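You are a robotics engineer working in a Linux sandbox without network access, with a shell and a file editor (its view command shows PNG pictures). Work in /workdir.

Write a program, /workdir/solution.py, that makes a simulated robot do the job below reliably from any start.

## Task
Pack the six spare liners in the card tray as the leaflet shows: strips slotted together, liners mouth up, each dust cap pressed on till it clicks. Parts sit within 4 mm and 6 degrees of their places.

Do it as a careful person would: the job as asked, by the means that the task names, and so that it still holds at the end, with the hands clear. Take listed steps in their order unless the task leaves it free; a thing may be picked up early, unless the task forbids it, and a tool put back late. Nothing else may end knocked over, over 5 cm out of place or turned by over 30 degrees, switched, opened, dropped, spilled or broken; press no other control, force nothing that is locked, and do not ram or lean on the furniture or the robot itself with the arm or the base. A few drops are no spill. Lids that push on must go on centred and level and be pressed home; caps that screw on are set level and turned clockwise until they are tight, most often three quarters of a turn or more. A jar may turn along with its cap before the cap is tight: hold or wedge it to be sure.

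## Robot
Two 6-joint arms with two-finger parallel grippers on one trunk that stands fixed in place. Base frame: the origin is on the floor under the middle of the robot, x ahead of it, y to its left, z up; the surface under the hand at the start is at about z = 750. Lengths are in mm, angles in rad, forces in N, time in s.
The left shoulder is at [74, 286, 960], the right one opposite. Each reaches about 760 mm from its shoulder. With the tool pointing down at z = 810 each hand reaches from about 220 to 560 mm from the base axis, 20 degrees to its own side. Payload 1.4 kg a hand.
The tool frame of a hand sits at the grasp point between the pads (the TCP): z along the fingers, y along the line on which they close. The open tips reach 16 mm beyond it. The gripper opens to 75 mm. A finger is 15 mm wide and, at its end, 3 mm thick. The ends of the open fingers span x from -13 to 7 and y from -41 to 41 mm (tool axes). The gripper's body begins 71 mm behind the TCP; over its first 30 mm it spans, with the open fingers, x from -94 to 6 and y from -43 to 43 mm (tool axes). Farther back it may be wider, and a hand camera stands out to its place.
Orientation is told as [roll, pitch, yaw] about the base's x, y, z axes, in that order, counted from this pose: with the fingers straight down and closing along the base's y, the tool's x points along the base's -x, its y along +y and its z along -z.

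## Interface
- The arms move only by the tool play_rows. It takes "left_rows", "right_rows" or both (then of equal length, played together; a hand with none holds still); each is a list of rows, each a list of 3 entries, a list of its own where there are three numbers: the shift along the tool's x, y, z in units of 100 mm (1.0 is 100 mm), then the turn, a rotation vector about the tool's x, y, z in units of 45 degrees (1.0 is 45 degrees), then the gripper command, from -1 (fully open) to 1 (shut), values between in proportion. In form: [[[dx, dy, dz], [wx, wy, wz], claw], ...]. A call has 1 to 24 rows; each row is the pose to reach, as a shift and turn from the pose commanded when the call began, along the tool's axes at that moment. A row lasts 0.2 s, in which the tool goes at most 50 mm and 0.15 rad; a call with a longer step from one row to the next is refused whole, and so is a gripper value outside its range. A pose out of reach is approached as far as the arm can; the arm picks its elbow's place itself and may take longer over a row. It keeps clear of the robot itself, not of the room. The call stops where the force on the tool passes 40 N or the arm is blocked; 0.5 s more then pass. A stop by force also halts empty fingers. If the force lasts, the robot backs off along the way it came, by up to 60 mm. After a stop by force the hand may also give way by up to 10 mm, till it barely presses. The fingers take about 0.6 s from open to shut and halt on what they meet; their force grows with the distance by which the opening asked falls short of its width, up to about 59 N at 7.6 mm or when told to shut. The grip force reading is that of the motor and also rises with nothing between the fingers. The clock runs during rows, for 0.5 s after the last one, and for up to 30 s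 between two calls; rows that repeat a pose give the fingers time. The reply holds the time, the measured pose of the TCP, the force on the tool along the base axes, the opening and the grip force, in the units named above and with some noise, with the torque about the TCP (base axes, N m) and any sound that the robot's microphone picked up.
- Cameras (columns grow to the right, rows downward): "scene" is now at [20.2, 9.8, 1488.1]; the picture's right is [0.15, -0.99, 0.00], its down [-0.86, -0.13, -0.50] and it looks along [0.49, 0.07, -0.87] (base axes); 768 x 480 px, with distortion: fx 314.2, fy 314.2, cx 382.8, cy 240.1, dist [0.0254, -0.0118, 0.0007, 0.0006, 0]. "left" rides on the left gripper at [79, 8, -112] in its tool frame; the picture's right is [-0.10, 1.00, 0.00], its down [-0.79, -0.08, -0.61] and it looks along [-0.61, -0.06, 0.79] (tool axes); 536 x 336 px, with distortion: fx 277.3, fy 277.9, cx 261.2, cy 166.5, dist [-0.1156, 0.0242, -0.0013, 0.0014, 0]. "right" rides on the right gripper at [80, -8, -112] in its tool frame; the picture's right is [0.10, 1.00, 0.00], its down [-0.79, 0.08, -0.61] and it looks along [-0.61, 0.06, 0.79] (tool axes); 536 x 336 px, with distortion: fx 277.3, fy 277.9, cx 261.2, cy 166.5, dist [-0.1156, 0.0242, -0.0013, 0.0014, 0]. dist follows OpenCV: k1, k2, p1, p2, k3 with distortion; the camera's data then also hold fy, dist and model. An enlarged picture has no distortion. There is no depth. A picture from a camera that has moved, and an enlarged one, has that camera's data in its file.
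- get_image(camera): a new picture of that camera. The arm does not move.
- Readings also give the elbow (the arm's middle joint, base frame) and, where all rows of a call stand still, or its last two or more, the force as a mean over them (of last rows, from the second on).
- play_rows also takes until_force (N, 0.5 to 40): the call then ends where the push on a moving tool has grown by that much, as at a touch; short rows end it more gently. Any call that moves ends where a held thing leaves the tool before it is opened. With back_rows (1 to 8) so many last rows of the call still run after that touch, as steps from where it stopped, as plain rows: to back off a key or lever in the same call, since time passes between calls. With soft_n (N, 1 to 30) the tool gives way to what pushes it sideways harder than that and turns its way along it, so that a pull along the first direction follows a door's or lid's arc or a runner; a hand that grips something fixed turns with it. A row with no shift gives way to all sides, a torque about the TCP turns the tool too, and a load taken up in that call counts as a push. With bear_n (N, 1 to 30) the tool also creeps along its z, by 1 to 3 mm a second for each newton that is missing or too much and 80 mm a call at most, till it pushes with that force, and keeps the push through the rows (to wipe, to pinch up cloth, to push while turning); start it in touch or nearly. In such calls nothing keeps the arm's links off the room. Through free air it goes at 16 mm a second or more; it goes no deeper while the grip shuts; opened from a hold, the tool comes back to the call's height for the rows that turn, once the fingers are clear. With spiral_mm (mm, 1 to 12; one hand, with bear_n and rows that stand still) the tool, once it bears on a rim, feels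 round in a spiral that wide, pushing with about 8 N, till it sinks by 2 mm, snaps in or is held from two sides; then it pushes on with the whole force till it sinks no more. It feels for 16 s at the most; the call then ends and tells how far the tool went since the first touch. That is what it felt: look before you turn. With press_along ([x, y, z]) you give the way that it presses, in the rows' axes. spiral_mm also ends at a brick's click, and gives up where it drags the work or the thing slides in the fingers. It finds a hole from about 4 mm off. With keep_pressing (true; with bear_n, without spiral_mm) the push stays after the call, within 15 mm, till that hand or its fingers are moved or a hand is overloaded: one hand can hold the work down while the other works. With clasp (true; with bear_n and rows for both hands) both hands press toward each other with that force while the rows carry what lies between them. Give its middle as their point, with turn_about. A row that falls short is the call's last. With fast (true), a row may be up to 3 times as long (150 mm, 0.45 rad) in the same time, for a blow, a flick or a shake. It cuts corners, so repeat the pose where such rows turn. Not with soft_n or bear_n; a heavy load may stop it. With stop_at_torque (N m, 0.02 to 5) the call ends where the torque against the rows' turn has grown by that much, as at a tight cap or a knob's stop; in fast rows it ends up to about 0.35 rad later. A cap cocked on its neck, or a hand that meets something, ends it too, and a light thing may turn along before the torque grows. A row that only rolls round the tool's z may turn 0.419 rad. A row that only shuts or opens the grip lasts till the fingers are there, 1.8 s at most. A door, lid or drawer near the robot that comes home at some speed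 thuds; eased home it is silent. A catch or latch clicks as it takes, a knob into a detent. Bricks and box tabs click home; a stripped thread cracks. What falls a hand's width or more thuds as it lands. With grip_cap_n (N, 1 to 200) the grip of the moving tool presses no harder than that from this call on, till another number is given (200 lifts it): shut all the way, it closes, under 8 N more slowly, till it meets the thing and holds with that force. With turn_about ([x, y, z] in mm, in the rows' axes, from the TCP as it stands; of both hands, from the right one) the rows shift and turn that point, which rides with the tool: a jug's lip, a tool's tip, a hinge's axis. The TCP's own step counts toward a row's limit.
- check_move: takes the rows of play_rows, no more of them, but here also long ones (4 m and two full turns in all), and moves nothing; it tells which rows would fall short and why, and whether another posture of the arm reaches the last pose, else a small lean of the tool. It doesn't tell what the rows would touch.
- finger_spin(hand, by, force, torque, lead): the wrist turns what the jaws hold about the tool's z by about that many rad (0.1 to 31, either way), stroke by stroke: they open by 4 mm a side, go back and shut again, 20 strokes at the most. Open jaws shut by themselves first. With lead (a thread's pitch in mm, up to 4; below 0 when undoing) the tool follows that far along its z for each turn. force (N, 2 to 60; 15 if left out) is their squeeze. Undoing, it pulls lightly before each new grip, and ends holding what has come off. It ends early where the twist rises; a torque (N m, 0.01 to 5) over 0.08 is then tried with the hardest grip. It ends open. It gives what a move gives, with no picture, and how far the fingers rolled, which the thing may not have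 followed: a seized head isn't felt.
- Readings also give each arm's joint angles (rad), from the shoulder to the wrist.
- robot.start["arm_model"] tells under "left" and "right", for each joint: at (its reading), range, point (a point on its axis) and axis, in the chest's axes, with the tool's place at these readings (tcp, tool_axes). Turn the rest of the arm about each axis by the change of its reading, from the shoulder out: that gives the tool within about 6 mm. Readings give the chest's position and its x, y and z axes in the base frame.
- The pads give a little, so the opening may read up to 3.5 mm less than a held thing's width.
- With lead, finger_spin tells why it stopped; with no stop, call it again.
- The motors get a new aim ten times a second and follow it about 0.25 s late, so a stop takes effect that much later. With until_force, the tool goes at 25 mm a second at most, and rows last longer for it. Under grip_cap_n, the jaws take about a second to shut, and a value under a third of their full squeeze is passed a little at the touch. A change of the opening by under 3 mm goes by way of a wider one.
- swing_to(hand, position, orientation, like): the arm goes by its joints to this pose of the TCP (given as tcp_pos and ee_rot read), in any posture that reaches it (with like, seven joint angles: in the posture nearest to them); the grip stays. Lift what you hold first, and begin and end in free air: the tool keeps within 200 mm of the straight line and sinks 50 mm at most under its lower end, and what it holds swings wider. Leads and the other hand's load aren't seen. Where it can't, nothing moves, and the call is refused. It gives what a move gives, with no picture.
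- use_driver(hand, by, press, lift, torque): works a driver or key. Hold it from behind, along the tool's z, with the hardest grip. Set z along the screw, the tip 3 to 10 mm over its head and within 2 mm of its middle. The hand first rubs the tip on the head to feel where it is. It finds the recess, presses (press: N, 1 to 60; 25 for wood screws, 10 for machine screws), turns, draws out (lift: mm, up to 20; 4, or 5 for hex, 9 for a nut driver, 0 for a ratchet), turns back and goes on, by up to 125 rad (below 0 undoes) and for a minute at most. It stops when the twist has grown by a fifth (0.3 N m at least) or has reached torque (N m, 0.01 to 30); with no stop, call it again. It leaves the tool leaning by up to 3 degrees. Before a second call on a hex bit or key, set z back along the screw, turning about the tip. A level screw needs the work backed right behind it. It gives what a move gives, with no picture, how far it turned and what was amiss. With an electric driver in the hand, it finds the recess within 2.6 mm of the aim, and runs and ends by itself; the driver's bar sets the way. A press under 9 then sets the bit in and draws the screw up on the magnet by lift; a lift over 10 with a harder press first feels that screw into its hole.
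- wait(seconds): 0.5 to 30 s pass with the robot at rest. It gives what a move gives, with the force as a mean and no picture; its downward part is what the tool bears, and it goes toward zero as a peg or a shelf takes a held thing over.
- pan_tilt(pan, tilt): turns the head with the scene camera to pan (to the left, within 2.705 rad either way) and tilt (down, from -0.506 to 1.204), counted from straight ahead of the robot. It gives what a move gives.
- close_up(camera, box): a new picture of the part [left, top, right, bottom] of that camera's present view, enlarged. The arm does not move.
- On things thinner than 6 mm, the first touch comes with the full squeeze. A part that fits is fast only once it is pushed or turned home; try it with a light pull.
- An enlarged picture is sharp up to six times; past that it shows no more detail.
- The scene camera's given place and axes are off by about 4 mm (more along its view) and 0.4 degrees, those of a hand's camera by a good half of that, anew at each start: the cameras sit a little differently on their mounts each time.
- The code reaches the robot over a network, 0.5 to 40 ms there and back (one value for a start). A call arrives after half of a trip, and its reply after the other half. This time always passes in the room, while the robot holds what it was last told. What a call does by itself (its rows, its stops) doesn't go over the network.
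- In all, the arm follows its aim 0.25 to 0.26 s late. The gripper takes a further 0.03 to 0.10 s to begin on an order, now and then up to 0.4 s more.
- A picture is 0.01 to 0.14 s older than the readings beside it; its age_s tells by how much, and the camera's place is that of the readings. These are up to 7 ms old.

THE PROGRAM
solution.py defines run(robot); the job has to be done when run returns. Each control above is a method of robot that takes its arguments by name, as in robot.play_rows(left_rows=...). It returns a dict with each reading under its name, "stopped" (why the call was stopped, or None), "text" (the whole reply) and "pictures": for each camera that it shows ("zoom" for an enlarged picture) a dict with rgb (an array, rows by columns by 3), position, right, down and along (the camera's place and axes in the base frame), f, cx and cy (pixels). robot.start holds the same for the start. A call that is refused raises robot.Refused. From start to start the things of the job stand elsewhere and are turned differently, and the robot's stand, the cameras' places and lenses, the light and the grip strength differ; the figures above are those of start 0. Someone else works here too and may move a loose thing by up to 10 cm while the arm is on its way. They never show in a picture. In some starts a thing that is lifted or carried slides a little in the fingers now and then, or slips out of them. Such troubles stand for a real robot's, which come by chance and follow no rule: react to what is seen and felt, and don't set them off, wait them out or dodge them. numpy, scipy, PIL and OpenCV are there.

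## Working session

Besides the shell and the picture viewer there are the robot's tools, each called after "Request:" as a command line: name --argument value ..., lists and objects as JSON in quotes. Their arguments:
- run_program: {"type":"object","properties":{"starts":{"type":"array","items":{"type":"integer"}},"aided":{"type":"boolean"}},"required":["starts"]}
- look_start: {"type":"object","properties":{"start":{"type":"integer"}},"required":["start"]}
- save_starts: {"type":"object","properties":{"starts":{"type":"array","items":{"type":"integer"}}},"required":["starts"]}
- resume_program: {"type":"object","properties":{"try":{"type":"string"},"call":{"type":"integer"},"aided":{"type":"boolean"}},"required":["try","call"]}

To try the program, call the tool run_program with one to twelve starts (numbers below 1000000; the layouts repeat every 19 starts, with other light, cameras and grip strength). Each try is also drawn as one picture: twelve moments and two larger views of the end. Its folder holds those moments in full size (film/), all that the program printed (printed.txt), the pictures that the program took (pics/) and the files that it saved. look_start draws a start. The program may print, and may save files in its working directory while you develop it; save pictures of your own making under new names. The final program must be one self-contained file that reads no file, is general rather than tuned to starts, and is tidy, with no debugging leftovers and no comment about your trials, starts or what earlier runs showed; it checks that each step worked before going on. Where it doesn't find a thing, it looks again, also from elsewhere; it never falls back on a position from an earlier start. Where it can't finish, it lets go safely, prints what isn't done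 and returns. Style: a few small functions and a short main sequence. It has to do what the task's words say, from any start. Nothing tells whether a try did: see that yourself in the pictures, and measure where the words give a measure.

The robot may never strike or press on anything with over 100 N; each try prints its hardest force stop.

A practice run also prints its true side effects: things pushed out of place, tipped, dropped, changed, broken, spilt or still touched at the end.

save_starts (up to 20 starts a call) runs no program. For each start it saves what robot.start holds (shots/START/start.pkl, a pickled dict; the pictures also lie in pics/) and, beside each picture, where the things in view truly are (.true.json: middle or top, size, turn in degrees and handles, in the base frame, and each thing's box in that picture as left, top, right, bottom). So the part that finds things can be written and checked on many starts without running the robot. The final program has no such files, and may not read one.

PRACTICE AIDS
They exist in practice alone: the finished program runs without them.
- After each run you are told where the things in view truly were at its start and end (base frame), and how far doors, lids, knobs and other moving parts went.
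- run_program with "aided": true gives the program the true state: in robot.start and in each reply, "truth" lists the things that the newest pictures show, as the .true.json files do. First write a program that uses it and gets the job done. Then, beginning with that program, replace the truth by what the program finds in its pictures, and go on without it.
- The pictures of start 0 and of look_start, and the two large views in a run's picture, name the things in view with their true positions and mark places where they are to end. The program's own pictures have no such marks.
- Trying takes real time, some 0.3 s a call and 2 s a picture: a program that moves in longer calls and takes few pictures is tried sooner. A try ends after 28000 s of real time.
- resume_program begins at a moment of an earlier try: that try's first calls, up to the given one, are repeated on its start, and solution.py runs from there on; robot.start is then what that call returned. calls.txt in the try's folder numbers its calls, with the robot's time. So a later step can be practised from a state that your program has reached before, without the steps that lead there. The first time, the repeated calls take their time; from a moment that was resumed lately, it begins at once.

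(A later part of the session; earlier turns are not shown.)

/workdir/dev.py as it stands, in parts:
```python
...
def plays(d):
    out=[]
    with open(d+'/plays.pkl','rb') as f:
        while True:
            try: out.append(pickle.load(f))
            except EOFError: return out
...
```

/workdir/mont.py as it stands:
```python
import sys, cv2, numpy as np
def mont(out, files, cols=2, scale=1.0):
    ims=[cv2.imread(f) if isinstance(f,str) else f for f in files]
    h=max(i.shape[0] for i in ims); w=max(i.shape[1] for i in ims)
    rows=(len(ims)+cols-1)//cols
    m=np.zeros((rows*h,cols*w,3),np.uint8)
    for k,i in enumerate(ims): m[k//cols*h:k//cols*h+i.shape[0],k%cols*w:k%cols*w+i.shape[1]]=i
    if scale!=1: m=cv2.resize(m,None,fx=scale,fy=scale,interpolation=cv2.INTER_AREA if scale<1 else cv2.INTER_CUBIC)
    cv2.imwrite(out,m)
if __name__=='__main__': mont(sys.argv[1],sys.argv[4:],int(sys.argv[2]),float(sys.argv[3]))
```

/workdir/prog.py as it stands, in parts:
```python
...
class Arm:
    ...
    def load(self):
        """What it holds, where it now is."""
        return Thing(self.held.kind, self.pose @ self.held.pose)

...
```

Request:
run_program --starts '[88,114,116,117,120,121,123,124,127,129,131,132]' --aided true

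```text
start 88: the program ran to its end; ended at 1230 s after 603 calls; force stops 0; side effects: none; picture: runs/056_start88/film.png
truly, at the start (base frame, mm): brown card tray middle [479.0, 26.0, 777.0], turned 82.0 degrees; long card strip middle [610.0, -270.0, 789.0], turned -90.0 degrees; short card strip middle [520.0, -270.0, 789.0], turned -90.0 degrees; short card strip middle [565.0, -270.0, 789.0], turned -90.0 degrees; spare glass liner middle [363.0, 362.0, 812.0], turned 133.0 degrees; spare glass liner middle [661.0, 121.0, 812.0], turned 179.0 degrees; spare glass liner middle [311.0, 91.0, 812.0], turned -89.0 degrees; spare glass liner middle [598.0, 472.0, 812.0], turned -88.0 degrees; spare glass liner middle [356.0, 197.0, 812.0], turned -174.0 degrees; spare glass liner middle [700.0, 255.0, 778.0], turned -89.0 degrees; yellow dust cap middle [549.0, -157.0, 758.0], turned 79.0 degrees; yellow dust cap middle [330.0, -209.0, 758.0], turned -163.0 degrees; yellow dust cap middle [440.0, -205.0, 758.0], turned -59.0 degrees; yellow dust cap middle [324.0, -41.0, 758.0], turned -35.0 degrees; yellow dust cap middle [464.0, -453.0, 758.0], turned -169.0 degrees; yellow dust cap middle [502.0, -386.0, 758.0], turned -42.0 degrees
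truly, at the end (base frame, mm): brown card tray middle [474.0, 27.0, 777.0], turned 78.0 degrees; long card strip middle [474.0, 27.0, 787.0], turned -102.0 degrees; short card strip middle [480.0, 59.0, 787.0], turned 168.0 degrees; short card strip middle [467.0, -5.0, 787.0], turned 168.0 degrees; spare glass liner middle [519.0, 86.0, 816.0], turned 111.0 degrees; spare glass liner middle [491.0, -45.0, 816.0], turned 135.0 degrees; spare glass liner middle [440.0, 35.0, 816.0], turned -55.0 degrees; spare glass liner middle [503.0, 20.0, 816.0], turned -160.0 degrees; spare glass liner middle [429.0, -31.0, 816.0], turned 114.0 degrees; spare glass liner middle [455.0, 99.0, 816.0], turned 169.0 degrees; yellow dust cap middle [429.0, -31.0, 877.0], turned 97.0 degrees; yellow dust cap middle [455.0, 99.0, 877.0], turned 154.0 degrees; yellow dust cap middle [440.0, 35.0, 877.0], turned -55.0 degrees; yellow dust cap middle [519.0, 86.0, 877.0], turned 28.0 degrees; yellow dust cap middle [503.0, 20.0, 877.0], turned -31.0 degrees; yellow dust cap middle [491.0, -45.0, 877.0], turned 67.0 degrees
Setback: the left arm stopped in row 11 (left hand): the held thing left the tool; the commanded pose is now the measured one.
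The tray is packed.

start 114: the program ran to its end; ended at 1052 s after 512 calls; force stops 0; side effects: none; picture: runs/056_start114/film.png
truly, at the start (base frame, mm): brown card tray middle [430.0, -77.0, 777.0], turned -62.0 degrees; long card strip middle [560.0, -320.0, 789.0], turned -90.0 degrees; short card strip middle [470.0, -320.0, 789.0], turned -90.0 degrees; short card strip middle [515.0, -320.0, 789.0], turned -90.0 degrees; spare glass liner middle [683.0, 171.0, 812.0], turned 131.0 degrees; spare glass liner middle [544.0, 430.0, 812.0], turned -168.0 degrees; spare glass liner middle [360.0, 129.0, 812.0], turned 77.0 degrees; spare glass liner middle [618.0, 257.0, 812.0], turned -85.0 degrees; spare glass liner middle [359.0, 420.0, 812.0], turned -69.0 degrees; spare glass liner middle [327.0, 286.0, 812.0], turned -132.0 degrees; yellow dust cap middle [520.0, -475.0, 758.0], turned 81.0 degrees; yellow dust cap middle [616.0, -356.0, 758.0], turned -84.0 degrees; yellow dust cap middle [624.0, -239.0, 758.0], turned 176.0 degrees; yellow dust cap middle [319.0, -395.0, 758.0], turned -61.0 degrees; yellow dust cap middle [334.0, -307.0, 758.0], turned -24.0 degrees; yellow dust cap middle [259.0, -210.0, 758.0], turned -65.0 degrees
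truly, at the end (base frame, mm): brown card tray middle [421.0, -92.0, 777.0], turned -62.0 degrees; long card strip middle [420.0, -92.0, 787.0], turned 118.0 degrees; short card strip middle [405.0, -64.0, 787.0], turned -152.0 degrees; short card strip middle [436.0, -121.0, 787.0], turned 28.0 degrees; spare glass liner middle [477.0, -137.0, 816.0], turned 89.0 degrees; spare glass liner middle [416.0, -20.0, 816.0], turned 113.0 degrees; spare glass liner middle [421.0, -165.0, 816.0], turned -44.0 degrees; spare glass liner middle [446.0, -77.0, 816.0], turned -104.0 degrees; spare glass liner middle [359.0, -51.0, 816.0], turned -146.0 degrees; spare glass liner middle [390.0, -108.0, 816.0], turned -135.0 degrees; yellow dust cap middle [446.0, -77.0, 877.0], turned 77.0 degrees; yellow dust cap middle [421.0, -165.0, 877.0], turned -11.0 degrees; yellow dust cap middle [390.0, -108.0, 877.0], turned 129.0 degrees; yellow dust cap middle [416.0, -20.0, 877.0], turned -18.0 degrees; yellow dust cap middle [477.0, -137.0, 877.0], turned 4.0 degrees; yellow dust cap middle [359.0, -51.0, 877.0], turned 8.0 degrees
The tray is packed.

start 116: the program ran to its end; ended at 1555 s after 771 calls; force stops 0; side effects: none; picture: runs/056_start116/film.png
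truly, at the start (base frame, mm): brown card tray middle [544.0, 88.0, 777.0], turned -100.0 degrees; long card strip middle [610.0, -170.0, 789.0], turned -90.0 degrees; short card strip middle [520.0, -170.0, 789.0], turned -90.0 degrees; short card strip middle [565.0, -170.0, 789.0], turned -90.0 degrees; spare glass liner middle [337.0, 311.0, 812.0], turned -23.0 degrees; spare glass liner middle [633.0, 370.0, 813.0], turned -150.0 degrees; spare glass liner middle [368.0, 142.0, 812.0], turned -41.0 degrees; spare glass liner middle [532.0, 546.0, 813.0], turned 129.0 degrees; spare glass liner middle [367.0, 414.0, 812.0], turned -169.0 degrees; spare glass liner middle [375.0, 225.0, 778.0], turned -84.0 degrees; yellow dust cap middle [352.0, 0.0, 758.0], turned -156.0 degrees; yellow dust cap middle [368.0, -230.0, 758.0], turned 160.0 degrees; yellow dust cap middle [363.0, -74.0, 758.0], turned -167.0 degrees; yellow dust cap middle [506.0, -283.0, 758.0], turned -28.0 degrees; yellow dust cap middle [688.0, -217.0, 758.0], turned -164.0 degrees; yellow dust cap middle [305.0, -152.0, 758.0], turned 83.0 degrees
truly, at the end (base frame, mm): brown card tray middle [546.0, 71.0, 777.0], turned -101.0 degrees; long card strip middle [546.0, 71.0, 787.0], turned -100.0 degrees; short card strip middle [552.0, 103.0, 787.0], turned 169.0 degrees; short card strip middle [540.0, 39.0, 787.0], turned 169.0 degrees; spare glass liner middle [515.0, 78.0, 816.0], turned -129.0 degrees; spare glass liner middle [565.0, 2.0, 816.0], turned 150.0 degrees; spare glass liner middle [503.0, 13.0, 816.0], turned -95.0 degrees; spare glass liner middle [577.0, 65.0, 816.0], turned 16.0 degrees; spare glass liner middle [589.0, 129.0, 816.0], turned 105.0 degrees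; spare glass liner middle [525.0, 143.0, 816.0], turned -161.0 degrees; yellow dust cap middle [577.0, 65.0, 877.0], turned -105.0 degrees; yellow dust cap middle [515.0, 78.0, 877.0], turned -152.0 degrees; yellow dust cap middle [525.0, 143.0, 877.0], turned -104.0 degrees; yellow dust cap middle [503.0, 13.0, 877.0], turned -54.0 degrees; yellow dust cap middle [565.0, 2.0, 877.0], turned -147.0 degrees; yellow dust cap middle [589.0, 129.0, 877.0], turned -168.0 degrees
Setback: the short strip does not go down to the floor.
Setback: the liner slipped out of the fingers.
The tray is packed.

start 117: the program ran to its end; ended at 1063 s after 533 calls; force stops 0; side effects: none; picture: runs/056_start117/film.png
truly, at the start (base frame, mm): brown card tray middle [446.0, 33.0, 777.0], turned -89.0 degrees; long card strip middle [560.0, -220.0, 789.0], turned -90.0 degrees; short card strip middle [470.0, -220.0, 789.0], turned -90.0 degrees; short card strip middle [515.0, -220.0, 789.0], turned -90.0 degrees; spare glass liner middle [291.0, 37.0, 812.0], turned 177.0 degrees; spare glass liner middle [302.0, 342.0, 812.0], turned -174.0 degrees; spare glass liner middle [318.0, 224.0, 812.0], turned -145.0 degrees; spare glass liner middle [698.0, 388.0, 812.0], turned -136.0 degrees; spare glass liner middle [586.0, 70.0, 812.0], turned -116.0 degrees; yellow dust cap middle [267.0, -46.0, 758.0], turned -11.0 degrees; yellow dust cap middle [447.0, -374.0, 758.0], turned 19.0 degrees; yellow dust cap middle [333.0, -240.0, 758.0], turned -100.0 degrees; yellow dust cap middle [594.0, -74.0, 758.0], turned -48.0 degrees; yellow dust cap middle [307.0, -124.0, 758.0], turned 64.0 degrees; yellow dust cap middle [316.0, -307.0, 758.0],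 turned -159.0 degrees
truly, at the end (base frame, mm): brown card tray middle [435.0, 40.0, 777.0], turned -95.0 degrees; long card strip middle [435.0, 41.0, 787.0], turned -95.0 degrees; short card strip middle [438.0, 73.0, 787.0], turned 175.0 degrees; short card strip middle [432.0, 8.0, 787.0], turned 175.0 degrees; spare glass liner middle [408.0, 107.0, 816.0], turned 21.0 degrees; spare glass liner middle [403.0, 46.0, 816.0], turned -156.0 degrees; spare glass liner middle [473.0, 103.0, 816.0], turned -164.0 degrees; spare glass liner middle [395.0, -21.0, 816.0], turned 104.0 degrees; spare glass liner middle [462.0, -26.0, 816.0], turned 174.0 degrees; spare glass liner middle [466.0, 37.0, 816.0], turned -151.0 degrees; yellow dust cap middle [408.0, 107.0, 877.0], turned 119.0 degrees; yellow dust cap middle [403.0, 46.0, 877.0], turned 88.0 degrees; yellow dust cap middle [466.0, 37.0, 877.0], turned -119.0 degrees; yellow dust cap middle [395.0, -21.0, 877.0], turned -22.0 degrees; yellow dust cap middle [473.0, 103.0, 877.0], turned 74.0 degrees; yellow dust cap middle [462.0, -26.0, 877.0], turned 167.0 degrees
The tray is packed.

start 120: the program ran to its end; ended at 1014 s after 488 calls; force stops 0; side effects: none; picture: runs/056_start120/film.png
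truly, at the start (base frame, mm): brown card tray middle [412.0, 41.0, 777.0], turned -155.0 degrees; long card strip middle [560.0, -270.0, 789.0], turned -90.0 degrees; short card strip middle [470.0, -270.0, 789.0], turned -90.0 degrees; short card strip middle [515.0, -270.0, 789.0], turned -90.0 degrees; spare glass liner middle [306.0, 250.0, 812.0], turned -59.0 degrees; spare glass liner middle [434.0, 290.0, 818.0], turned -90.0 degrees; spare glass liner middle [338.0, 390.0, 812.0], turned 23.0 degrees; spare glass liner middle [526.0, 495.0, 812.0], turned 136.0 degrees; spare glass liner middle [693.0, 351.0, 812.0], turned -3.0 degrees; spare glass liner middle [599.0, 14.0, 812.0], turned -99.0 degrees; yellow dust cap middle [350.0, -266.0, 758.0], turned -135.0 degrees; yellow dust cap middle [324.0, -110.0, 758.0], turned 35.0 degrees; yellow dust cap middle [307.0, -361.0, 758.0], turned 98.0 degrees; yellow dust cap middle [342.0, -194.0, 758.0], turned 175.0 degrees; yellow dust cap middle [519.0, -149.0, 758.0], turned 1.0 degrees; yellow dust cap middle [702.0, -223.0, 758.0], turned 126.0 degrees
truly, at the end (base frame, mm): brown card tray middle [397.0, 28.0, 777.0], turned -159.0 degrees; long card strip middle [397.0, 28.0, 787.0], turned -159.0 degrees; short card strip middle [427.0, 40.0, 787.0], turned -69.0 degrees; short card strip middle [367.0, 17.0, 787.0], turned 111.0 degrees; spare glass liner middle [325.0, 37.0, 816.0], turned 9.0 degrees; spare glass liner middle [347.0, -23.0, 816.0], turned 170.0 degrees; spare glass liner middle [385.0, 59.0, 816.0], turned 65.0 degrees; spare glass liner middle [410.0, 0.0, 816.0], turned 40.0 degrees; spare glass liner middle [470.0, 21.0, 816.0], turned -45.0 degrees; spare glass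 liner middle [446.0, 79.0, 816.0], turned -93.0 degrees; yellow dust cap middle [470.0, 21.0, 877.0], turned -144.0 degrees; yellow dust cap middle [325.0, 37.0, 877.0], turned 146.0 degrees; yellow dust cap middle [446.0, 79.0, 877.0], turned 89.0 degrees; yellow dust cap middle [385.0, 59.0, 877.0], turned 122.0 degrees; yellow dust cap middle [410.0, 0.0, 877.0], turned 22.0 degrees; yellow dust cap middle [347.0, -23.0, 877.0], turned -123.0 degrees
The tray is packed.

start 121: the program ran to its end; ended at 1199 s after 582 calls; force stops 0; side effects: none; picture: runs/056_start121/film.png
truly, at the start (base frame, mm): brown card tray middle [445.0, 60.0, 777.0], turned -90.0 degrees; long card strip middle [560.0, -220.0, 789.0], turned -90.0 degrees; short card strip middle [470.0, -220.0, 789.0], turned -90.0 degrees; short card strip middle [515.0, -220.0, 789.0], turned -90.0 degrees; spare glass liner middle [632.0, 429.0, 812.0], turned 47.0 degrees; spare glass liner middle [470.0, 532.0, 812.0], turned 118.0 degrees; spare glass liner middle [309.0, 179.0, 812.0], turned 14.0 degrees; spare glass liner middle [313.0, 297.0, 812.0], turned -128.0 degrees; spare glass liner middle [574.0, 104.0, 813.0], turned 89.0 degrees; spare glass liner middle [624.0, 149.0, 778.0], turned 42.0 degrees; yellow dust cap middle [414.0, -101.0, 758.0], turned -110.0 degrees; yellow dust cap middle [276.0, -204.0, 758.0], turned 154.0 degrees; yellow dust cap middle [362.0, -215.0, 758.0], turned -106.0 degrees; yellow dust cap middle [308.0, -93.0, 758.0], turned -92.0 degrees; yellow dust cap middle [305.0, 85.0, 758.0], turned -27.0 degrees; yellow dust cap middle [365.0, -364.0, 758.0], turned -110.0 degrees
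truly, at the end (base frame, mm): brown card tray middle [441.0, 57.0, 777.0], turned -94.0 degrees; long card strip middle [441.0, 57.0, 787.0], turned -94.0 degrees; short card strip middle [443.0, 90.0, 787.0], turned 176.0 degrees; short card strip middle [439.0, 25.0, 787.0], turned 176.0 degrees; spare glass liner middle [467.0, -9.0, 816.0], turned -15.0 degrees; spare glass liner middle [404.0, -3.0, 816.0], turned 99.0 degrees; spare glass liner middle [406.0, 60.0, 816.0], turned 40.0 degrees; spare glass liner middle [477.0, 122.0, 816.0], turned -97.0 degrees; spare glass liner middle [475.0, 55.0, 816.0], turned 55.0 degrees; spare glass liner middle [414.0, 123.0, 816.0], turned -26.0 degrees; yellow dust cap middle [475.0, 55.0, 877.0], turned -98.0 degrees; yellow dust cap middle [467.0, -9.0, 877.0], turned 90.0 degrees; yellow dust cap middle [404.0, -3.0, 877.0], turned -140.0 degrees; yellow dust cap middle [414.0, 123.0, 877.0], turned 159.0 degrees; yellow dust cap middle [477.0, 122.0, 877.0], turned -16.0 degrees; yellow dust cap middle [406.0, 60.0, 877.0], turned -115.0 degrees
The tray is packed.

start 123: the program ran to its end; ended at 1158 s after 566 calls; force stops 0; side effects: none; picture: runs/056_start123/film.png
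truly, at the start (base frame, mm): brown card tray middle [371.0, 138.0, 777.0], turned 90.0 degrees; long card strip middle [510.0, -170.0, 789.0], turned -90.0 degrees; short card strip middle [420.0, -170.0, 789.0], turned -90.0 degrees; short card strip middle [465.0, -170.0, 789.0], turned -90.0 degrees; spare glass liner middle [365.0, 619.0, 812.0], turned -101.0 degrees; spare glass liner middle [264.0, 376.0, 812.0], turned 169.0 degrees; spare glass liner middle [246.0, 163.0, 812.0], turned 75.0 degrees; spare glass liner middle [641.0, 453.0, 812.0], turned -152.0 degrees; spare glass liner middle [466.0, 390.0, 818.0], turned -90.0 degrees; spare glass liner middle [466.0, 308.0, 818.0], turned -90.0 degrees; yellow dust cap middle [325.0, -156.0, 758.0], turned 19.0 degrees; yellow dust cap middle [467.0, -15.0, 758.0], turned -54.0 degrees; yellow dust cap middle [348.0, -38.0, 758.0], turned -167.0 degrees; yellow dust cap middle [534.0, 102.0, 758.0], turned -16.0 degrees; yellow dust cap middle [323.0, -278.0, 758.0], turned -67.0 degrees; yellow dust cap middle [557.0, 26.0, 758.0], turned -163.0 degrees
truly, at the end (base frame, mm): brown card tray middle [373.0, 131.0, 777.0], turned 95.0 degrees; long card strip middle [373.0, 131.0, 787.0], turned -85.0 degrees; short card strip middle [371.0, 163.0, 787.0], turned -175.0 degrees; short card strip middle [376.0, 98.0, 787.0], turned -175.0 degrees; spare glass liner middle [397.0, 198.0, 816.0], turned 144.0 degrees; spare glass liner middle [339.0, 127.0, 816.0], turned 38.0 degrees; spare glass liner middle [335.0, 195.0, 816.0], turned 141.0 degrees; spare glass liner middle [411.0, 66.0, 816.0], turned 169.0 degrees; spare glass liner middle [344.0, 62.0, 816.0], turned -25.0 degrees;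 spare glass liner middle [404.0, 134.0, 816.0], turned 155.0 degrees; yellow dust cap middle [411.0, 66.0, 877.0], turned 10.0 degrees; yellow dust cap middle [404.0, 134.0, 877.0], turned -79.0 degrees; yellow dust cap middle [397.0, 198.0, 877.0], turned -133.0 degrees; yellow dust cap middle [335.0, 195.0, 877.0], turned 19.0 degrees; yellow dust cap middle [339.0, 127.0, 877.0], turned -93.0 degrees; yellow dust cap middle [344.0, 62.0, 877.0], turned -69.0 degrees
Setback: a cap does not click on.
The tray is packed.

start 124: the program ran to its end; ended at 1432 s after 690 calls; force stops 0; side effects: none; picture: runs/056_start124/film.png
truly, at the start (base frame, mm): brown card tray middle [383.0, 145.0, 777.0], turned -178.0 degrees; long card strip middle [560.0, -120.0, 789.0], turned -90.0 degrees; short card strip middle [470.0, -120.0, 789.0], turned -90.0 degrees; short card strip middle [515.0, -120.0, 789.0], turned -90.0 degrees; spare glass liner middle [386.0, 609.0, 812.0], turned -11.0 degrees; spare glass liner middle [289.0, 367.0, 812.0], turned 179.0 degrees; spare glass liner middle [432.0, 250.0, 809.0], turned 111.0 degrees; spare glass liner middle [585.0, 508.0, 813.0], turned -158.0 degrees; spare glass liner middle [322.0, 493.0, 812.0], turned 42.0 degrees; spare glass liner middle [550.0, 216.0, 779.0], turned -164.0 degrees; yellow dust cap middle [334.0, 277.0, 758.0], turned -95.0 degrees; yellow dust cap middle [372.0, -22.0, 758.0], turned 82.0 degrees; yellow dust cap middle [441.0, -4.0, 758.0], turned 150.0 degrees; yellow dust cap middle [529.0, 83.0, 758.0], turned 93.0 degrees; yellow dust cap middle [349.0, -163.0, 758.0], turned -143.0 degrees; yellow dust cap middle [343.0, -259.0, 758.0], turned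 -143.0 degrees
truly, at the end (base frame, mm): brown card tray middle [386.0, 121.0, 777.0], turned -171.0 degrees; long card strip middle [386.0, 121.0, 787.0], turned -171.0 degrees; short card strip middle [418.0, 126.0, 787.0], turned -81.0 degrees; short card strip middle [354.0, 116.0, 787.0], turned -81.0 degrees; spare glass liner middle [445.0, 166.0, 816.0], turned -120.0 degrees; spare glass liner middle [327.0, 77.0, 816.0], turned -157.0 degrees; spare glass liner middle [383.0, 154.0, 816.0], turned 143.0 degrees; spare glass liner middle [456.0, 102.0, 816.0], turned 140.0 degrees; spare glass liner middle [391.0, 87.0, 816.0], turned -94.0 degrees; spare glass liner middle [317.0, 142.0, 816.0], turned -61.0 degrees; yellow dust cap middle [445.0, 166.0, 877.0], turned -57.0 degrees; yellow dust cap middle [456.0, 102.0, 877.0], turned 32.0 degrees; yellow dust cap middle [383.0, 154.0, 877.0], turned -22.0 degrees; yellow dust cap middle [327.0, 77.0, 877.0], turned -78.0 degrees; yellow dust cap middle [317.0, 142.0, 877.0], turned 1.0 degrees; yellow dust cap middle [391.0, 87.0, 877.0], turned -134.0 degrees
The tray is packed.

start 127: the program ran to its end; ended at 1203 s after 561 calls; force stops 0; side effects: none; picture: runs/056_start127/film.png
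truly, at the start (base frame, mm): brown card tray middle [322.0, 21.0, 777.0], turned 174.0 degrees; long card strip middle [510.0, -220.0, 789.0], turned -90.0 degrees; short card strip middle [420.0, -220.0, 789.0], turned -90.0 degrees; short card strip middle [465.0, -220.0, 789.0], turned -90.0 degrees; spare glass liner middle [281.0, 164.0, 812.0], turned 36.0 degrees; spare glass liner middle [485.0, 542.0, 812.0], turned 121.0 degrees; spare glass liner middle [292.0, 312.0, 812.0], turned -175.0 degrees; spare glass liner middle [553.0, 312.0, 812.0], turned 104.0 degrees; spare glass liner middle [592.0, 438.0, 812.0], turned -161.0 degrees; spare glass liner middle [506.0, 115.0, 812.0], turned 149.0 degrees; yellow dust cap middle [267.0, -301.0, 758.0], turned 10.0 degrees; yellow dust cap middle [480.0, -78.0, 758.0], turned -170.0 degrees; yellow dust cap middle [386.0, -113.0, 758.0], turned 169.0 degrees; yellow dust cap middle [350.0, -415.0, 758.0], turned 166.0 degrees; yellow dust cap middle [343.0, -328.0, 758.0], turned -4.0 degrees; yellow dust cap middle [229.0, -209.0, 758.0], turned -165.0 degrees
truly, at the end (base frame, mm): brown card tray middle [300.0, 5.0, 777.0], turned 170.0 degrees; long card strip middle [300.0, 6.0, 787.0], turned 170.0 degrees; short card strip middle [332.0, 0.0, 787.0], turned -100.0 degrees; short card strip middle [268.0, 11.0, 787.0], turned -100.0 degrees; spare glass liner middle [242.0, 49.0, 816.0], turned -4.0 degrees; spare glass liner middle [305.0, 38.0, 816.0], turned 67.0 degrees; spare glass liner middle [232.0, -16.0, 816.0], turned 69.0 degrees; spare glass liner middle [368.0, 27.0, 816.0], turned 93.0 degrees; spare glass liner middle [357.0, -39.0, 816.0], turned 118.0 degrees; spare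 glass liner middle [294.0, -27.0, 816.0], turned -176.0 degrees; yellow dust cap middle [242.0, 49.0, 877.0], turned -90.0 degrees; yellow dust cap middle [357.0, -39.0, 877.0], turned 61.0 degrees; yellow dust cap middle [294.0, -27.0, 877.0], turned 160.0 degrees; yellow dust cap middle [368.0, 27.0, 877.0], turned 6.0 degrees; yellow dust cap middle [305.0, 38.0, 877.0], turned 77.0 degrees; yellow dust cap middle [232.0, -16.0, 877.0], turned -176.0 degrees
Setback: no clear route for the left arm.
Setback: no clear route for the left arm.
The tray is packed.

start 129: the program ran to its end; ended at 1304 s after 626 calls; force stops 0; side effects: none; picture: runs/056_start129/film.png
truly, at the start (base frame, mm): brown card tray middle [445.0, 110.0, 777.0], turned -90.0 degrees; long card strip middle [560.0, -170.0, 789.0], turned -90.0 degrees; short card strip middle [470.0, -170.0, 789.0], turned -90.0 degrees; short card strip middle [515.0, -170.0, 789.0], turned -90.0 degrees; spare glass liner middle [441.0, 617.0, 812.0], turned 8.0 degrees; spare glass liner middle [608.0, 251.0, 812.0], turned 74.0 degrees; spare glass liner middle [301.0, 268.0, 779.0], turned 90.0 degrees; spare glass liner middle [677.0, 507.0, 812.0], turned 17.0 degrees; spare glass liner middle [320.0, 406.0, 812.0], turned -85.0 degrees; spare glass liner middle [698.0, 392.0, 812.0], turned -107.0 degrees; yellow dust cap middle [421.0, -64.0, 758.0], turned -119.0 degrees; yellow dust cap middle [319.0, -181.0, 758.0], turned 160.0 degrees; yellow dust cap middle [315.0, -30.0, 758.0], turned 71.0 degrees; yellow dust cap middle [357.0, -294.0, 758.0], turned -3.0 degrees; yellow dust cap middle [573.0, 19.0, 758.0], turned 57.0 degrees; yellow dust cap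 middle [271.0, 158.0, 758.0], turned 105.0 degrees
truly, at the end (base frame, mm): brown card tray middle [432.0, 109.0, 777.0], turned -90.0 degrees; long card strip middle [432.0, 109.0, 787.0], turned -90.0 degrees; short card strip middle [432.0, 141.0, 787.0], turned -180.0 degrees; short card strip middle [432.0, 77.0, 787.0], turned -180.0 degrees; spare glass liner middle [464.0, 175.0, 816.0], turned -91.0 degrees; spare glass liner middle [464.0, 110.0, 816.0], turned 15.0 degrees; spare glass liner middle [399.0, 172.0, 816.0], turned -110.0 degrees; spare glass liner middle [398.0, 47.0, 816.0], turned -55.0 degrees; spare glass liner middle [398.0, 111.0, 816.0], turned 141.0 degrees; spare glass liner middle [465.0, 45.0, 816.0], turned -168.0 degrees; yellow dust cap middle [464.0, 110.0, 877.0], turned -117.0 degrees; yellow dust cap middle [465.0, 45.0, 877.0], turned -111.0 degrees; yellow dust cap middle [399.0, 172.0, 877.0], turned -14.0 degrees; yellow dust cap middle [398.0, 111.0, 877.0], turned -2.0 degrees; yellow dust cap middle [398.0, 47.0, 877.0], turned 86.0 degrees; yellow dust cap middle [464.0, 175.0, 877.0], turned -106.0 degrees
Setback: a cap is not where it was.
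The tray is packed.

start 131: the program ran to its end; ended at 1370 s after 671 calls; force stops 0; side effects: none; picture: runs/056_start131/film.png
truly, at the start (base frame, mm): brown card tray middle [493.0, 74.0, 777.0], turned -15.0 degrees; long card strip middle [560.0, -220.0, 789.0], turned -90.0 degrees; short card strip middle [470.0, -220.0, 789.0], turned -90.0 degrees; short card strip middle [515.0, -220.0, 789.0], turned -90.0 degrees; spare glass liner middle [312.0, 150.0, 812.0], turned 129.0 degrees; spare glass liner middle [323.0, 328.0, 812.0], turned 49.0 degrees; spare glass liner middle [609.0, 487.0, 812.0], turned 29.0 degrees; spare glass liner middle [641.0, 387.0, 812.0], turned -5.0 degrees; spare glass liner middle [504.0, 564.0, 779.0], turned 178.0 degrees; spare glass liner middle [516.0, 258.0, 818.0], turned -90.0 degrees; yellow dust cap middle [348.0, -276.0, 758.0], turned 91.0 degrees; yellow dust cap middle [394.0, -58.0, 758.0], turned 177.0 degrees; yellow dust cap middle [282.0, 68.0, 758.0], turned -8.0 degrees; yellow dust cap middle [378.0, -376.0, 758.0], turned 152.0 degrees; yellow dust cap middle [635.0, -112.0, 758.0], turned 57.0 degrees; yellow dust cap middle [473.0, -77.0, 758.0], turned -35.0 degrees
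truly, at the end (base frame, mm): brown card tray middle [483.0, 73.0, 777.0], turned -17.0 degrees; long card strip middle [482.0, 73.0, 787.0], turned 163.0 degrees; short card strip middle [513.0, 63.0, 787.0], turned -107.0 degrees; short card strip middle [452.0, 82.0, 787.0], turned -107.0 degrees; spare glass liner middle [410.0, 63.0, 816.0], turned 24.0 degrees; spare glass liner middle [491.0, 107.0, 816.0], turned 63.0 degrees; spare glass liner middle [554.0, 87.0, 816.0], turned -47.0 degrees; spare glass liner middle [536.0, 24.0, 816.0], turned -81.0 degrees; spare glass liner middle [430.0, 121.0, 816.0], turned -140.0 degrees; spare glass liner middle [471.0, 42.0, 816.0], turned -106.0 degrees; yellow dust cap middle [471.0, 42.0, 877.0], turned -166.0 degrees; yellow dust cap middle [491.0, 107.0, 877.0], turned -155.0 degrees; yellow dust cap middle [554.0, 87.0, 877.0], turned 50.0 degrees; yellow dust cap middle [410.0, 63.0, 877.0], turned -120.0 degrees; yellow dust cap middle [430.0, 121.0, 877.0], turned 100.0 degrees; yellow dust cap middle [536.0, 24.0, 877.0], turned -52.0 degrees
The tray is packed.

start 132: the program ran to its end; ended at 1401 s after 686 calls; force stops 0; side effects: none; picture: runs/056_start132/film.png
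truly, at the start (base frame, mm): brown card tray middle [516.0, 82.0, 777.0], turned -135.0 degrees; long card strip middle [610.0, -220.0, 789.0], turned -90.0 degrees; short card strip middle [520.0, -220.0, 789.0], turned -90.0 degrees; short card strip middle [565.0, -220.0, 789.0], turned -90.0 degrees; spare glass liner middle [529.0, 546.0, 812.0], turned -72.0 degrees; spare glass liner middle [678.0, 458.0, 812.0], turned 35.0 degrees; spare glass liner middle [484.0, 258.0, 818.0], turned -90.0 degrees; spare glass liner middle [357.0, 416.0, 779.0], turned 84.0 degrees; spare glass liner middle [338.0, 182.0, 812.0], turned -170.0 degrees; spare glass liner middle [344.0, 344.0, 812.0], turned -8.0 degrees; yellow dust cap middle [305.0, -165.0, 758.0], turned 161.0 degrees; yellow dust cap middle [406.0, -142.0, 758.0], turned -45.0 degrees; yellow dust cap middle [523.0, -80.0, 758.0], turned -87.0 degrees; yellow dust cap middle [327.0, -31.0, 758.0], turned -99.0 degrees; yellow dust cap middle [364.0, -245.0, 758.0], turned 95.0 degrees; yellow dust cap middle [353.0, 65.0, 758.0], turned -173.0 degrees
truly, at the end (base frame, mm): brown card tray middle [503.0, 82.0, 777.0], turned -138.0 degrees; long card strip middle [502.0, 82.0, 787.0], turned -138.0 degrees; short card strip middle [527.0, 104.0, 787.0], turned -48.0 degrees; short card strip middle [479.0, 61.0, 787.0], turned -48.0 degrees; spare glass liner middle [524.0, 56.0, 816.0], turned -79.0 degrees; spare glass liner middle [573.0, 101.0, 816.0], turned 31.0 degrees; spare glass liner middle [475.0, 13.0, 816.0], turned -36.0 degrees; spare glass liner middle [430.0, 62.0, 816.0], turned 154.0 degrees; spare glass liner middle [528.0, 151.0, 816.0], turned 141.0 degrees; spare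 glass liner middle [480.0, 107.0, 816.0], turned 154.0 degrees; yellow dust cap middle [524.0, 56.0, 877.0], turned -52.0 degrees; yellow dust cap middle [528.0, 151.0, 877.0], turned -76.0 degrees; yellow dust cap middle [430.0, 62.0, 877.0], turned -119.0 degrees; yellow dust cap middle [573.0, 101.0, 877.0], turned -73.0 degrees; yellow dust cap middle [475.0, 13.0, 877.0], turned 91.0 degrees; yellow dust cap middle [480.0, 107.0, 877.0], turned -160.0 degrees
Setback: the left arm stopped in row 10 (left hand): the held thing left the tool; the commanded pose is now the measured one.
Setback: the left arm stopped in row 9 (left hand): the held thing left the tool; the commanded pose is now the measured one.
The tray is packed.
```

```bash
cd /workdir && cp -r src bak/src_056 && for r in runs/056_*; do echo == $r; grep -B2 -E 'SETBACK' $r/log.txt | grep -vE '^--|   !' | sed 's/the commanded pose is now the measured one//' | ./lg 170 | head -9; grep -E 'Error|thud|crash|pop' $r/log.txt | head -3; grep 'FINAL  ' $r/log.txt | tail -1 | ./lg; done
```

```text
== runs/056_start114
FINAL       true ( 1 -4.2) (-0.5  1.8) ( 1.5 -3.4) ( 0.4  2.4) ( 0.9 -3.1) ( 0.3  3)
== runs/056_start116
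down -6 16.66 -6.00 [0.4 1.8 4.8]
  [048_tray] [1.1 -3.6 6.3 3.9 -0.2 -0.1] 0.88 192 err[9.3 -8.1 1.2] tilt 4/4
SETBACK #198 t407 the short strip does not go down to the floor @ put_strip sink_strip
  [081_headtray] [-53.8 -40 0 -0.6 -0.5 -4.7] 0.62 145 err[10.3 -5.7 -0.1] tilt 1/0
  [082_held] [-11 20.4 14.8 10.6 5.5 0] 0.76 32 err[16.2 -19.7 58.6] tilt 12/3
SETBACK #432 t868 the liner slipped out of the fingers @ put_liner seen_grip check_hold
FINAL       true (-0.9 -0.7) ( 0.1 -1.4) ( 0 -0.9) ( 1 -0.7) ( 0.1 -1.4) ( 1.7  1.9)
== runs/056_start117
FINAL       true (-1.6  0.1) (-0.7  2) (-0.3 -1.4) ( 3.2 -0.1) ( 1.1 -0.1) (-0.6  0.2)
== runs/056_start120
FINAL       true (-0 -2.8) (-1  1.7) ( 2.1 -1.7) (-0.1  0.7) ( 0.6  0.2) (-1 -2.4)
== runs/056_start121
FINAL       true (-1 -2) (-2.6  0.2) ( 0.4  1.6) ( 0.6  2.6) ( 2.4 -1.1) (-1 -1)
== runs/056_start123
stage (0, -4, 0) [2.6 -0.1 7.9] False
stage (0, -8.5, 0) [3.9 -0.7 7.1] False
SETBACK #541 t1110 a cap does not click on @ put_cap
FINAL       true ( 3.1 -0.3) ( 1.2  2.4) ( 0.3 -1.4) (-1  1.7) (-0.3 -2.8) ( 2.1 -0.2)
== runs/056_start124
FINAL       true ( 0.2  1.7) (-0.1 -1) (-0.4  1.9) ( 2.2  0.6) ( 1.2 -2.8) ( 0.3  2.7)
== runs/056_start127
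gripped 55.50 [0.7 -0.2 0.3]
lifted 55.50 [3.7 0.4 0.8] [0.2 0.4 -2.1]
SETBACK #293 t625 no clear route for the left arm @ put_liner travel plan_route
  [061_headtray] [0 0.1 0 0 0.1 0] 0.95 227 err[-2.9 -0.2 0] tilt 0/0
PLAN #295 t629 left liner 1.06 [-1 0 86] tilt180 -> [228 -16 753] pitch [179.2 0.8]
SETBACK #295 t629 no clear route for the left arm @ put_liner travel plan_route
FINAL       true (-1.9  1) (-1.2  0.9) ( 0.8  0.9) ( 0.4  0.1) (-0.2  0.8) (-1.7 -0)
== runs/056_start129
PLAN #464 t954 left cap 0.01 [417 -61 750] -> [461 111 870] pitch [10 10]
  [078_see] [0 0 0 0 0 0] 0.00 0 err[68.2 -16.1 -0.5] tilt 0/0
SETBACK #467 t965 a cap is not where it was @ fetch pick_up approach see
FINAL       true (-1  0.5) (-3  1.5) ( 1 -0.5) ( 2  1.5) ( 1 -0.5) (-2  0.5)
== runs/056_start131
FINAL       true (-1.2  1.6) ( 0 -1.1) ( 2.3  2.4) ( 2.4  0.7) (-0.3 -2.1) ( 1.9 -1.6)
== runs/056_start132
lifted 52.10 [5.5 2.1 4.4] [-1.1 1.1 -3.4]
SETBACK #321 t640 the left arm stopped in row 10 (left hand): the held thing left the tool;  @ put_liner travel follow drive play send
lifted 55.40 [2 -0.7 0.2] [1 0.1 -2.5]
SETBACK #341 t678 the left arm stopped in row 9 (left hand): the held thing left the tool;  @ put_liner travel follow drive play send
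FINAL       true ( 2  0) ( 2.6  1.5) (-1.8  0.9) (-0.4  1.5) (-0.3  0.2) (-0.3  2)
== runs/056_start88
gripped 56.20 [0.4 -0.4 1.7]
SETBACK #369 t743 the left arm stopped in row 11 (left hand): the held thing left the tool;  @ fetch regrip_liner regrip line_to follow drive play send
FINAL       true ( 1.9 -0.9) ( 1.1 -0.5) (-0.8 -2.7) ( 0.8  2.4) ( 2.1 -0.8) ( 1.5  1.1)
```

```bash
cd /workdir; grep FINAL runs/056_start114/log.txt | ./lg; for s in 116 132 88; do echo == $s; n=$(grep -nE 'SETBACK.*(slipped|left the tool)' runs/056_start$s/log.txt | head -1 | cut -d: -f1); sed -n "$((n-9)),$((n+12))p" runs/056_start$s/log.txt | grep -v '   !' | ./lg 125; done
```

```text
FINAL [083] seen ( 0.6 -3.1) (-0.6  0.6) ( 1.1 -2.6) ( 0.2  1.8) ( 1.1 -2.8) (-0.1  2) 0.97 0.81
FINAL       true ( 1 -4.2) (-0.5  1.8) ( 1.5 -3.4) ( 0.4  2.4) ( 0.9 -3.1) ( 0.3  3)
== 116
lifted 56.30 [4.3 -1.3 0.5] [0.8 -0.5 -2.8]
  [079_held] [-2.2 0.2 -3.3 0.6 0.6 0] 0.69 72 err[13.7 0.6 2.1] tilt 1/1
down [-1 -0.9 8.3] [-0.9 -1.1 2.4]
PLAN #417 t840 left liner 0.23 [350 330 750] -> [511 150 753] pitch [30 30]
  [080_see] [0.8 -5.9 2.1 0.7 0.3 0] 0.81 102 err[11.8 -0.4 1.6] tilt 1/0
gripped 55.30 [1.4 -0.5 1.1]
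lifted 56.20 [1.9 -0.1 1] [0.7 0.5 -1.8]
  [081_headtray] [-53.8 -40 0 -0.6 -0.5 -4.7] 0.62 145 err[10.3 -5.7 -0.1] tilt 1/0
  [082_held] [-11 20.4 14.8 10.6 5.5 0] 0.76 32 err[16.2 -19.7 58.6] tilt 12/3
SETBACK #432 t868 the liner slipped out of the fingers @ put_liner seen_grip check_hold
  [083_headtray] [0 -0.1 0 -0.2 -0.1 -0.2] 0.95 196 err[10.6 -5.5 0] tilt 0/0
fallen ((1.4225280071199242), (484), (167))
  [084_stock] missing [0, 0, 0, 0]
PLAN #442 t878 left tray 1.06 [572 25 750] -> [557 76 750] pitch [40 40.5]
  [085_tray] [-2.4 -0.4 -1.1 -0.1 -0.2 0] 0.96 130 err[10.5 -8 -1.1] tilt 0/0
gripped 7.40 [0.9 1.3 -0.8]
  [086_tray] [-1 0.4 1 -0.2 -0.2 -0.2] 0.97 107 err[12.1 -7.3 1] tilt 0/0
  [089_study] 1.04 err[8.7 -4.5 -0.5] tilt 90/90
PLAN #465 t932 left liner 3.18 [483 166 778] tilt90 -> [350 430 755] pitch [40 50]
  [090_see] [-2.8 0.4 -2.7 -0.2 -0.4 0] 0.74 95 err[11.5 -5.1 2.7] tilt 90/90
gripped 56.20 [-1.7 -1.6 0.6]
lifted 56.20 [5 -1.8 3.3] [-0.6 -0.4 -3]
== 132
down [-1.4 1 4.8] [0.8 0.3 0.5]
down [-0.9 1.8 6.3] [-0.9 1.3 2.9]
DONE liner err[-40.3 -35.9 -0.5] tilt 0/0
STATE 311 620.2
PLAN #311 t620 left liner 0.20 [351 351 750] -> [535 156 753] pitch [30 30]
  [058_see] [-1.9 1.3 0.6 0.7 -0.3 0] 0.83 107 err[5 7 1.1] tilt 1/0
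gripped 56.10 [1 -0.5 -0.3]
lifted 52.10 [5.5 2.1 4.4] [-1.1 1.1 -3.4]
SETBACK #321 t640 the left arm stopped in row 10 (left hand): the held thing left the tool; the commanded pose is now the mea
  [059_headtray] [0.1 0 0 0 -0.2 0] 0.99 201 err[5.9 5.8 0] tilt 0/0
fallen ((1.4209689117717368), (425), (415))
  [060_stock] missing [0, 0, 0, 0]
PLAN #330 t648 left liner 0.57 [395 339 750] -> [535 156 753] pitch [35 35]
  [061_see] [-4.3 -4 0.4 -0.2 0.1 0] 0.81 107 err[3.3 3.2 0.9] tilt 0/0
gripped 55.40 [0.9 0.1 -0.4]
lifted 55.40 [2 -0.7 0.2] [1 0.1 -2.5]
SETBACK #341 t678 the left arm stopped in row 9 (left hand): the held thing left the tool; the commanded pose is now the meas
  [062_headtray] [0 0 0 0 -0.2 0] 0.99 202 err[5.9 5.8 0] tilt 0/0
fallen ((1.4021125207337672), (382), (336)) ((1.4417766852129683), (425), (415))
fallen ((1.4021125207337672), (382), (336))
== 88
  [069_study] 0.97 err[-8.5 -1.7 0.5] tilt 90/90
PLAN #345 t675 left liner 6.68 [629 252 778] tilt90 -> [0 0 0] pitch [40 130]
  [070_see] [3.7 0 6.3 -0.2 -0.2 -0.1] 0.72 54 err[-2.2 -1.3 -3] tilt 90/90
gripped 55.80 [0.4 -0.1 -0.4]
lifted 55.80 [4.1 0.4 -0.4] [-0.8 -0.1 -2.7]
REGRIP [356.2 210.4 778.5] 6.08 [130.1 55]
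down [1.4 -1 8.4] [0.8 0.9 6]
gripped 56.20 [0.4 -0.4 1.7]
SETBACK #369 t743 the left arm stopped in row 11 (left hand): the held thing left the tool; the commanded pose is now the mea
  [071_headtray] [0 -0.1 0.2 -0.2 0 0] 0.99 207 err[-2.5 -3.4 0.2] tilt 0/0
fallen ((1.4915718939976264), (356), (198))
  [072_stock] missing [0, 0, 0, 0]
  [075_study] 1.10 err[-2.1 -6.4 -0.5] tilt 90/90
PLAN #389 t782 left liner 2.30 [356 194 778] tilt90 -> [450 95 753] pitch [18 75]
  [076_see] [-3.7 1 0.4 -0.1 -0.3 0.1] 0.84 48 err[-1.2 -7.1 3.5] tilt 90/90
gripped 56.00 [0.3 -0.4 0.9]
lifted 56.00 [2.2 0 1.7] [0.7 -1.3 -2.2]
  [077_headtray] [-0.2 0.1 0.1 -0.2 0 0] 1.00 182 err[-2.6 -3.6 0.1] tilt 0/0
  [078_held] [2.5 0.9 -1.4 0.5 -1.7 0] 0.78 35 err[-1.8 -4 -0.6] tilt 2/0
down [1 -1.1 2.2] [-0.8 0.7 1.5]
down [-0.1 -2 3.1] [-1.9 0 0.8]
```

```bash
cd /workdir && n=$(grep -nE 'SETBACK.*(slipped|left the tool)' runs/056_start116/log.txt | head -1 | cut -d: -f1); sed -n "$((n-26)),$((n-9))p" runs/056_start116/log.txt | ./lg 125; python3 - <<'EOF'
import pickle
f=open('/workdir/runs/056_start116/plays.pkl','rb')
while True:
    try: p=pickle.load(f)
    except EOFError: break
    if 424<=p['n']<=434: print(p['n'],p['t'],p['p'],p['F'],p['w'],p['text'][:60])
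EOF
ls runs/056_start116/k | grep jpg | sed -n '74,84p' | tr '\n' ' '; python3 mont.py v/m.png 3 0.6 runs/056_start116/k/07[5-7]*headtray.jpg runs/056_start116/k/079*.jpg runs/056_start116/k/080*.jpg runs/056_start116/k/081*.jpg runs/056_start116/k/082*.jpg runs/056_start116/k/083*.jpg
```

```text
PLAN #362 t713 left liner 0.25 [348 308 750] -> [504 85 753] pitch [30 30]
  [072_see] [1.8 2.6 2.4 0.5 -0.4 0] 0.80 111 err[11.9 -1.3 2.9] tilt 1/0
gripped 55.80 [-0.7 0.1 1]
lifted 55.80 [4.6 -0.9 3.5] [-0.3 -0.2 -2.4]
  [073_headtray] [0.1 -0.4 0 -1 -0.4 -0.1] 0.99 202 err[10.7 -5.1 0] tilt 1/0
  [074_held] [1.8 2.8 -0.5 2 -1.4 0] 0.75 53 err[7.9 -7.8 -1.1] tilt 2/1
down [-2 -1.1 -1.6] [2.6 -0.9 -0.4]
down [-1 -0.1 0] [-3 1 -1.5]
down [-1.7 -0.2 0.2] [1.9 -0.2 0.4]
down [-2.3 -1.3 0] [2.8 -0.5 0.7]
down [-0.9 0.1 5.1] [0.5 0.1 5.6]
DONE liner err[-52.1 -1.7 -0.5] tilt 0/0
STATE 386 763.1
  [077_study] 1.19 err[8.7 -1.8 0.5] tilt 90/90
PLAN #396 t788 left liner 2.57 [446 230 778] tilt90 -> [350 330 755] pitch [25 65]
  [078_see] [-0.7 1.3 -1.9 0.4 -0.3 0] 0.83 113 err[10.8 -2.5 1.6] tilt 90/90
gripped 56.30 [0 0.7 0.1]
lifted 56.30 [4.3 -1.3 0.5] [0.8 -0.5 -2.8]
424 854.9 [332.4, 324.9, 841.0] [-0.5, -1.1, 1.0] 75.1 
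425 856.7 [335.3, 328.2, 833.0] [0.6, 1.1, 0.8] 75.1 
426 857.6 [334.9, 327.9, 833.2] [-0.2, 0.7, -0.2] 75.1 
427 859.1 [334.8, 326.7, 833.2] [-0.6, 0.3, 0.5] 55.3 
428 862.1 [338.8, 326.5, 879.4] [0.7, 0.5, -1.8] 56.2 
429 866.6 [481.1, 179.9, 920.8] [-4.8, 2.4, -1.1] 32.2 
430 868.4 [501.7, 156.0, 931.4] [-5.4, 3.5, -1.8] 32.0 
433 870.5 [506.8, 145.4, 932.9] [-0.9, 1.0, 0.7] 44.1 
434 872.0 [93.5, -584.6, 1150.3] [-0.4, -0.7, 1.0] 75.1 
074_held.jpg 075_study.jpg 076_study.jpg 077_study.jpg 078_see.jpg 079_held.jpg 080_see.jpg 081_headtray.jpg 082_held.jpg 083_headtray.jpg 084_stock.jpg [ WARN:0@0.011] global loadsave.cpp:275 findDecoder imread_('runs/056_start116/k/07[5-7]*headtray.jpg'): can't open/read file: check file path/integrity
Traceback (most recent call last):
  File "/workdir/mont.py", line 10, in <module>
    if __name__=='__main__': mont(sys.argv[1],sys.argv[4:],int(sys.argv[2]),float(sys.argv[3]))
                             ~~~~^^^^^^^^^^^^^^^^^^^^^^^^^^^^^^^^^^^^^^^^^^^^^^^^^^^^^^^^^^^^^^
  File "/workdir/mont.py", line 4, in mont
    h=max(i.shape[0] for i in ims); w=max(i.shape[1] for i in ims)
  File "/workdir/mont.py", line 4, in <genexpr>
    h=max(i.shape[0] for i in ims); w=max(i.shape[1] for i in ims)
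          ^^^^^^^
AttributeError: 'NoneType' object has no attribute 'shape'
```

View /workdir/v/m.png

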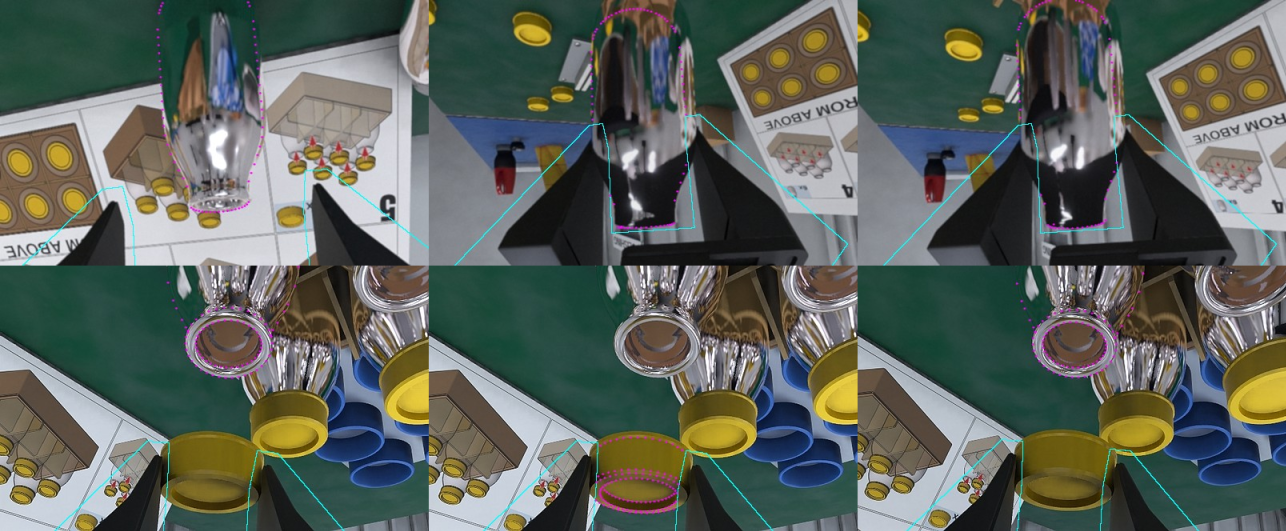

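```bash
cd /workdir && python3 mont.py v/m2.png 3 0.55 runs/056_start116/k/081*.jpg runs/056_start116/k/082*.jpg runs/056_start116/k/083*.jpg
```

```text
(no output)
```

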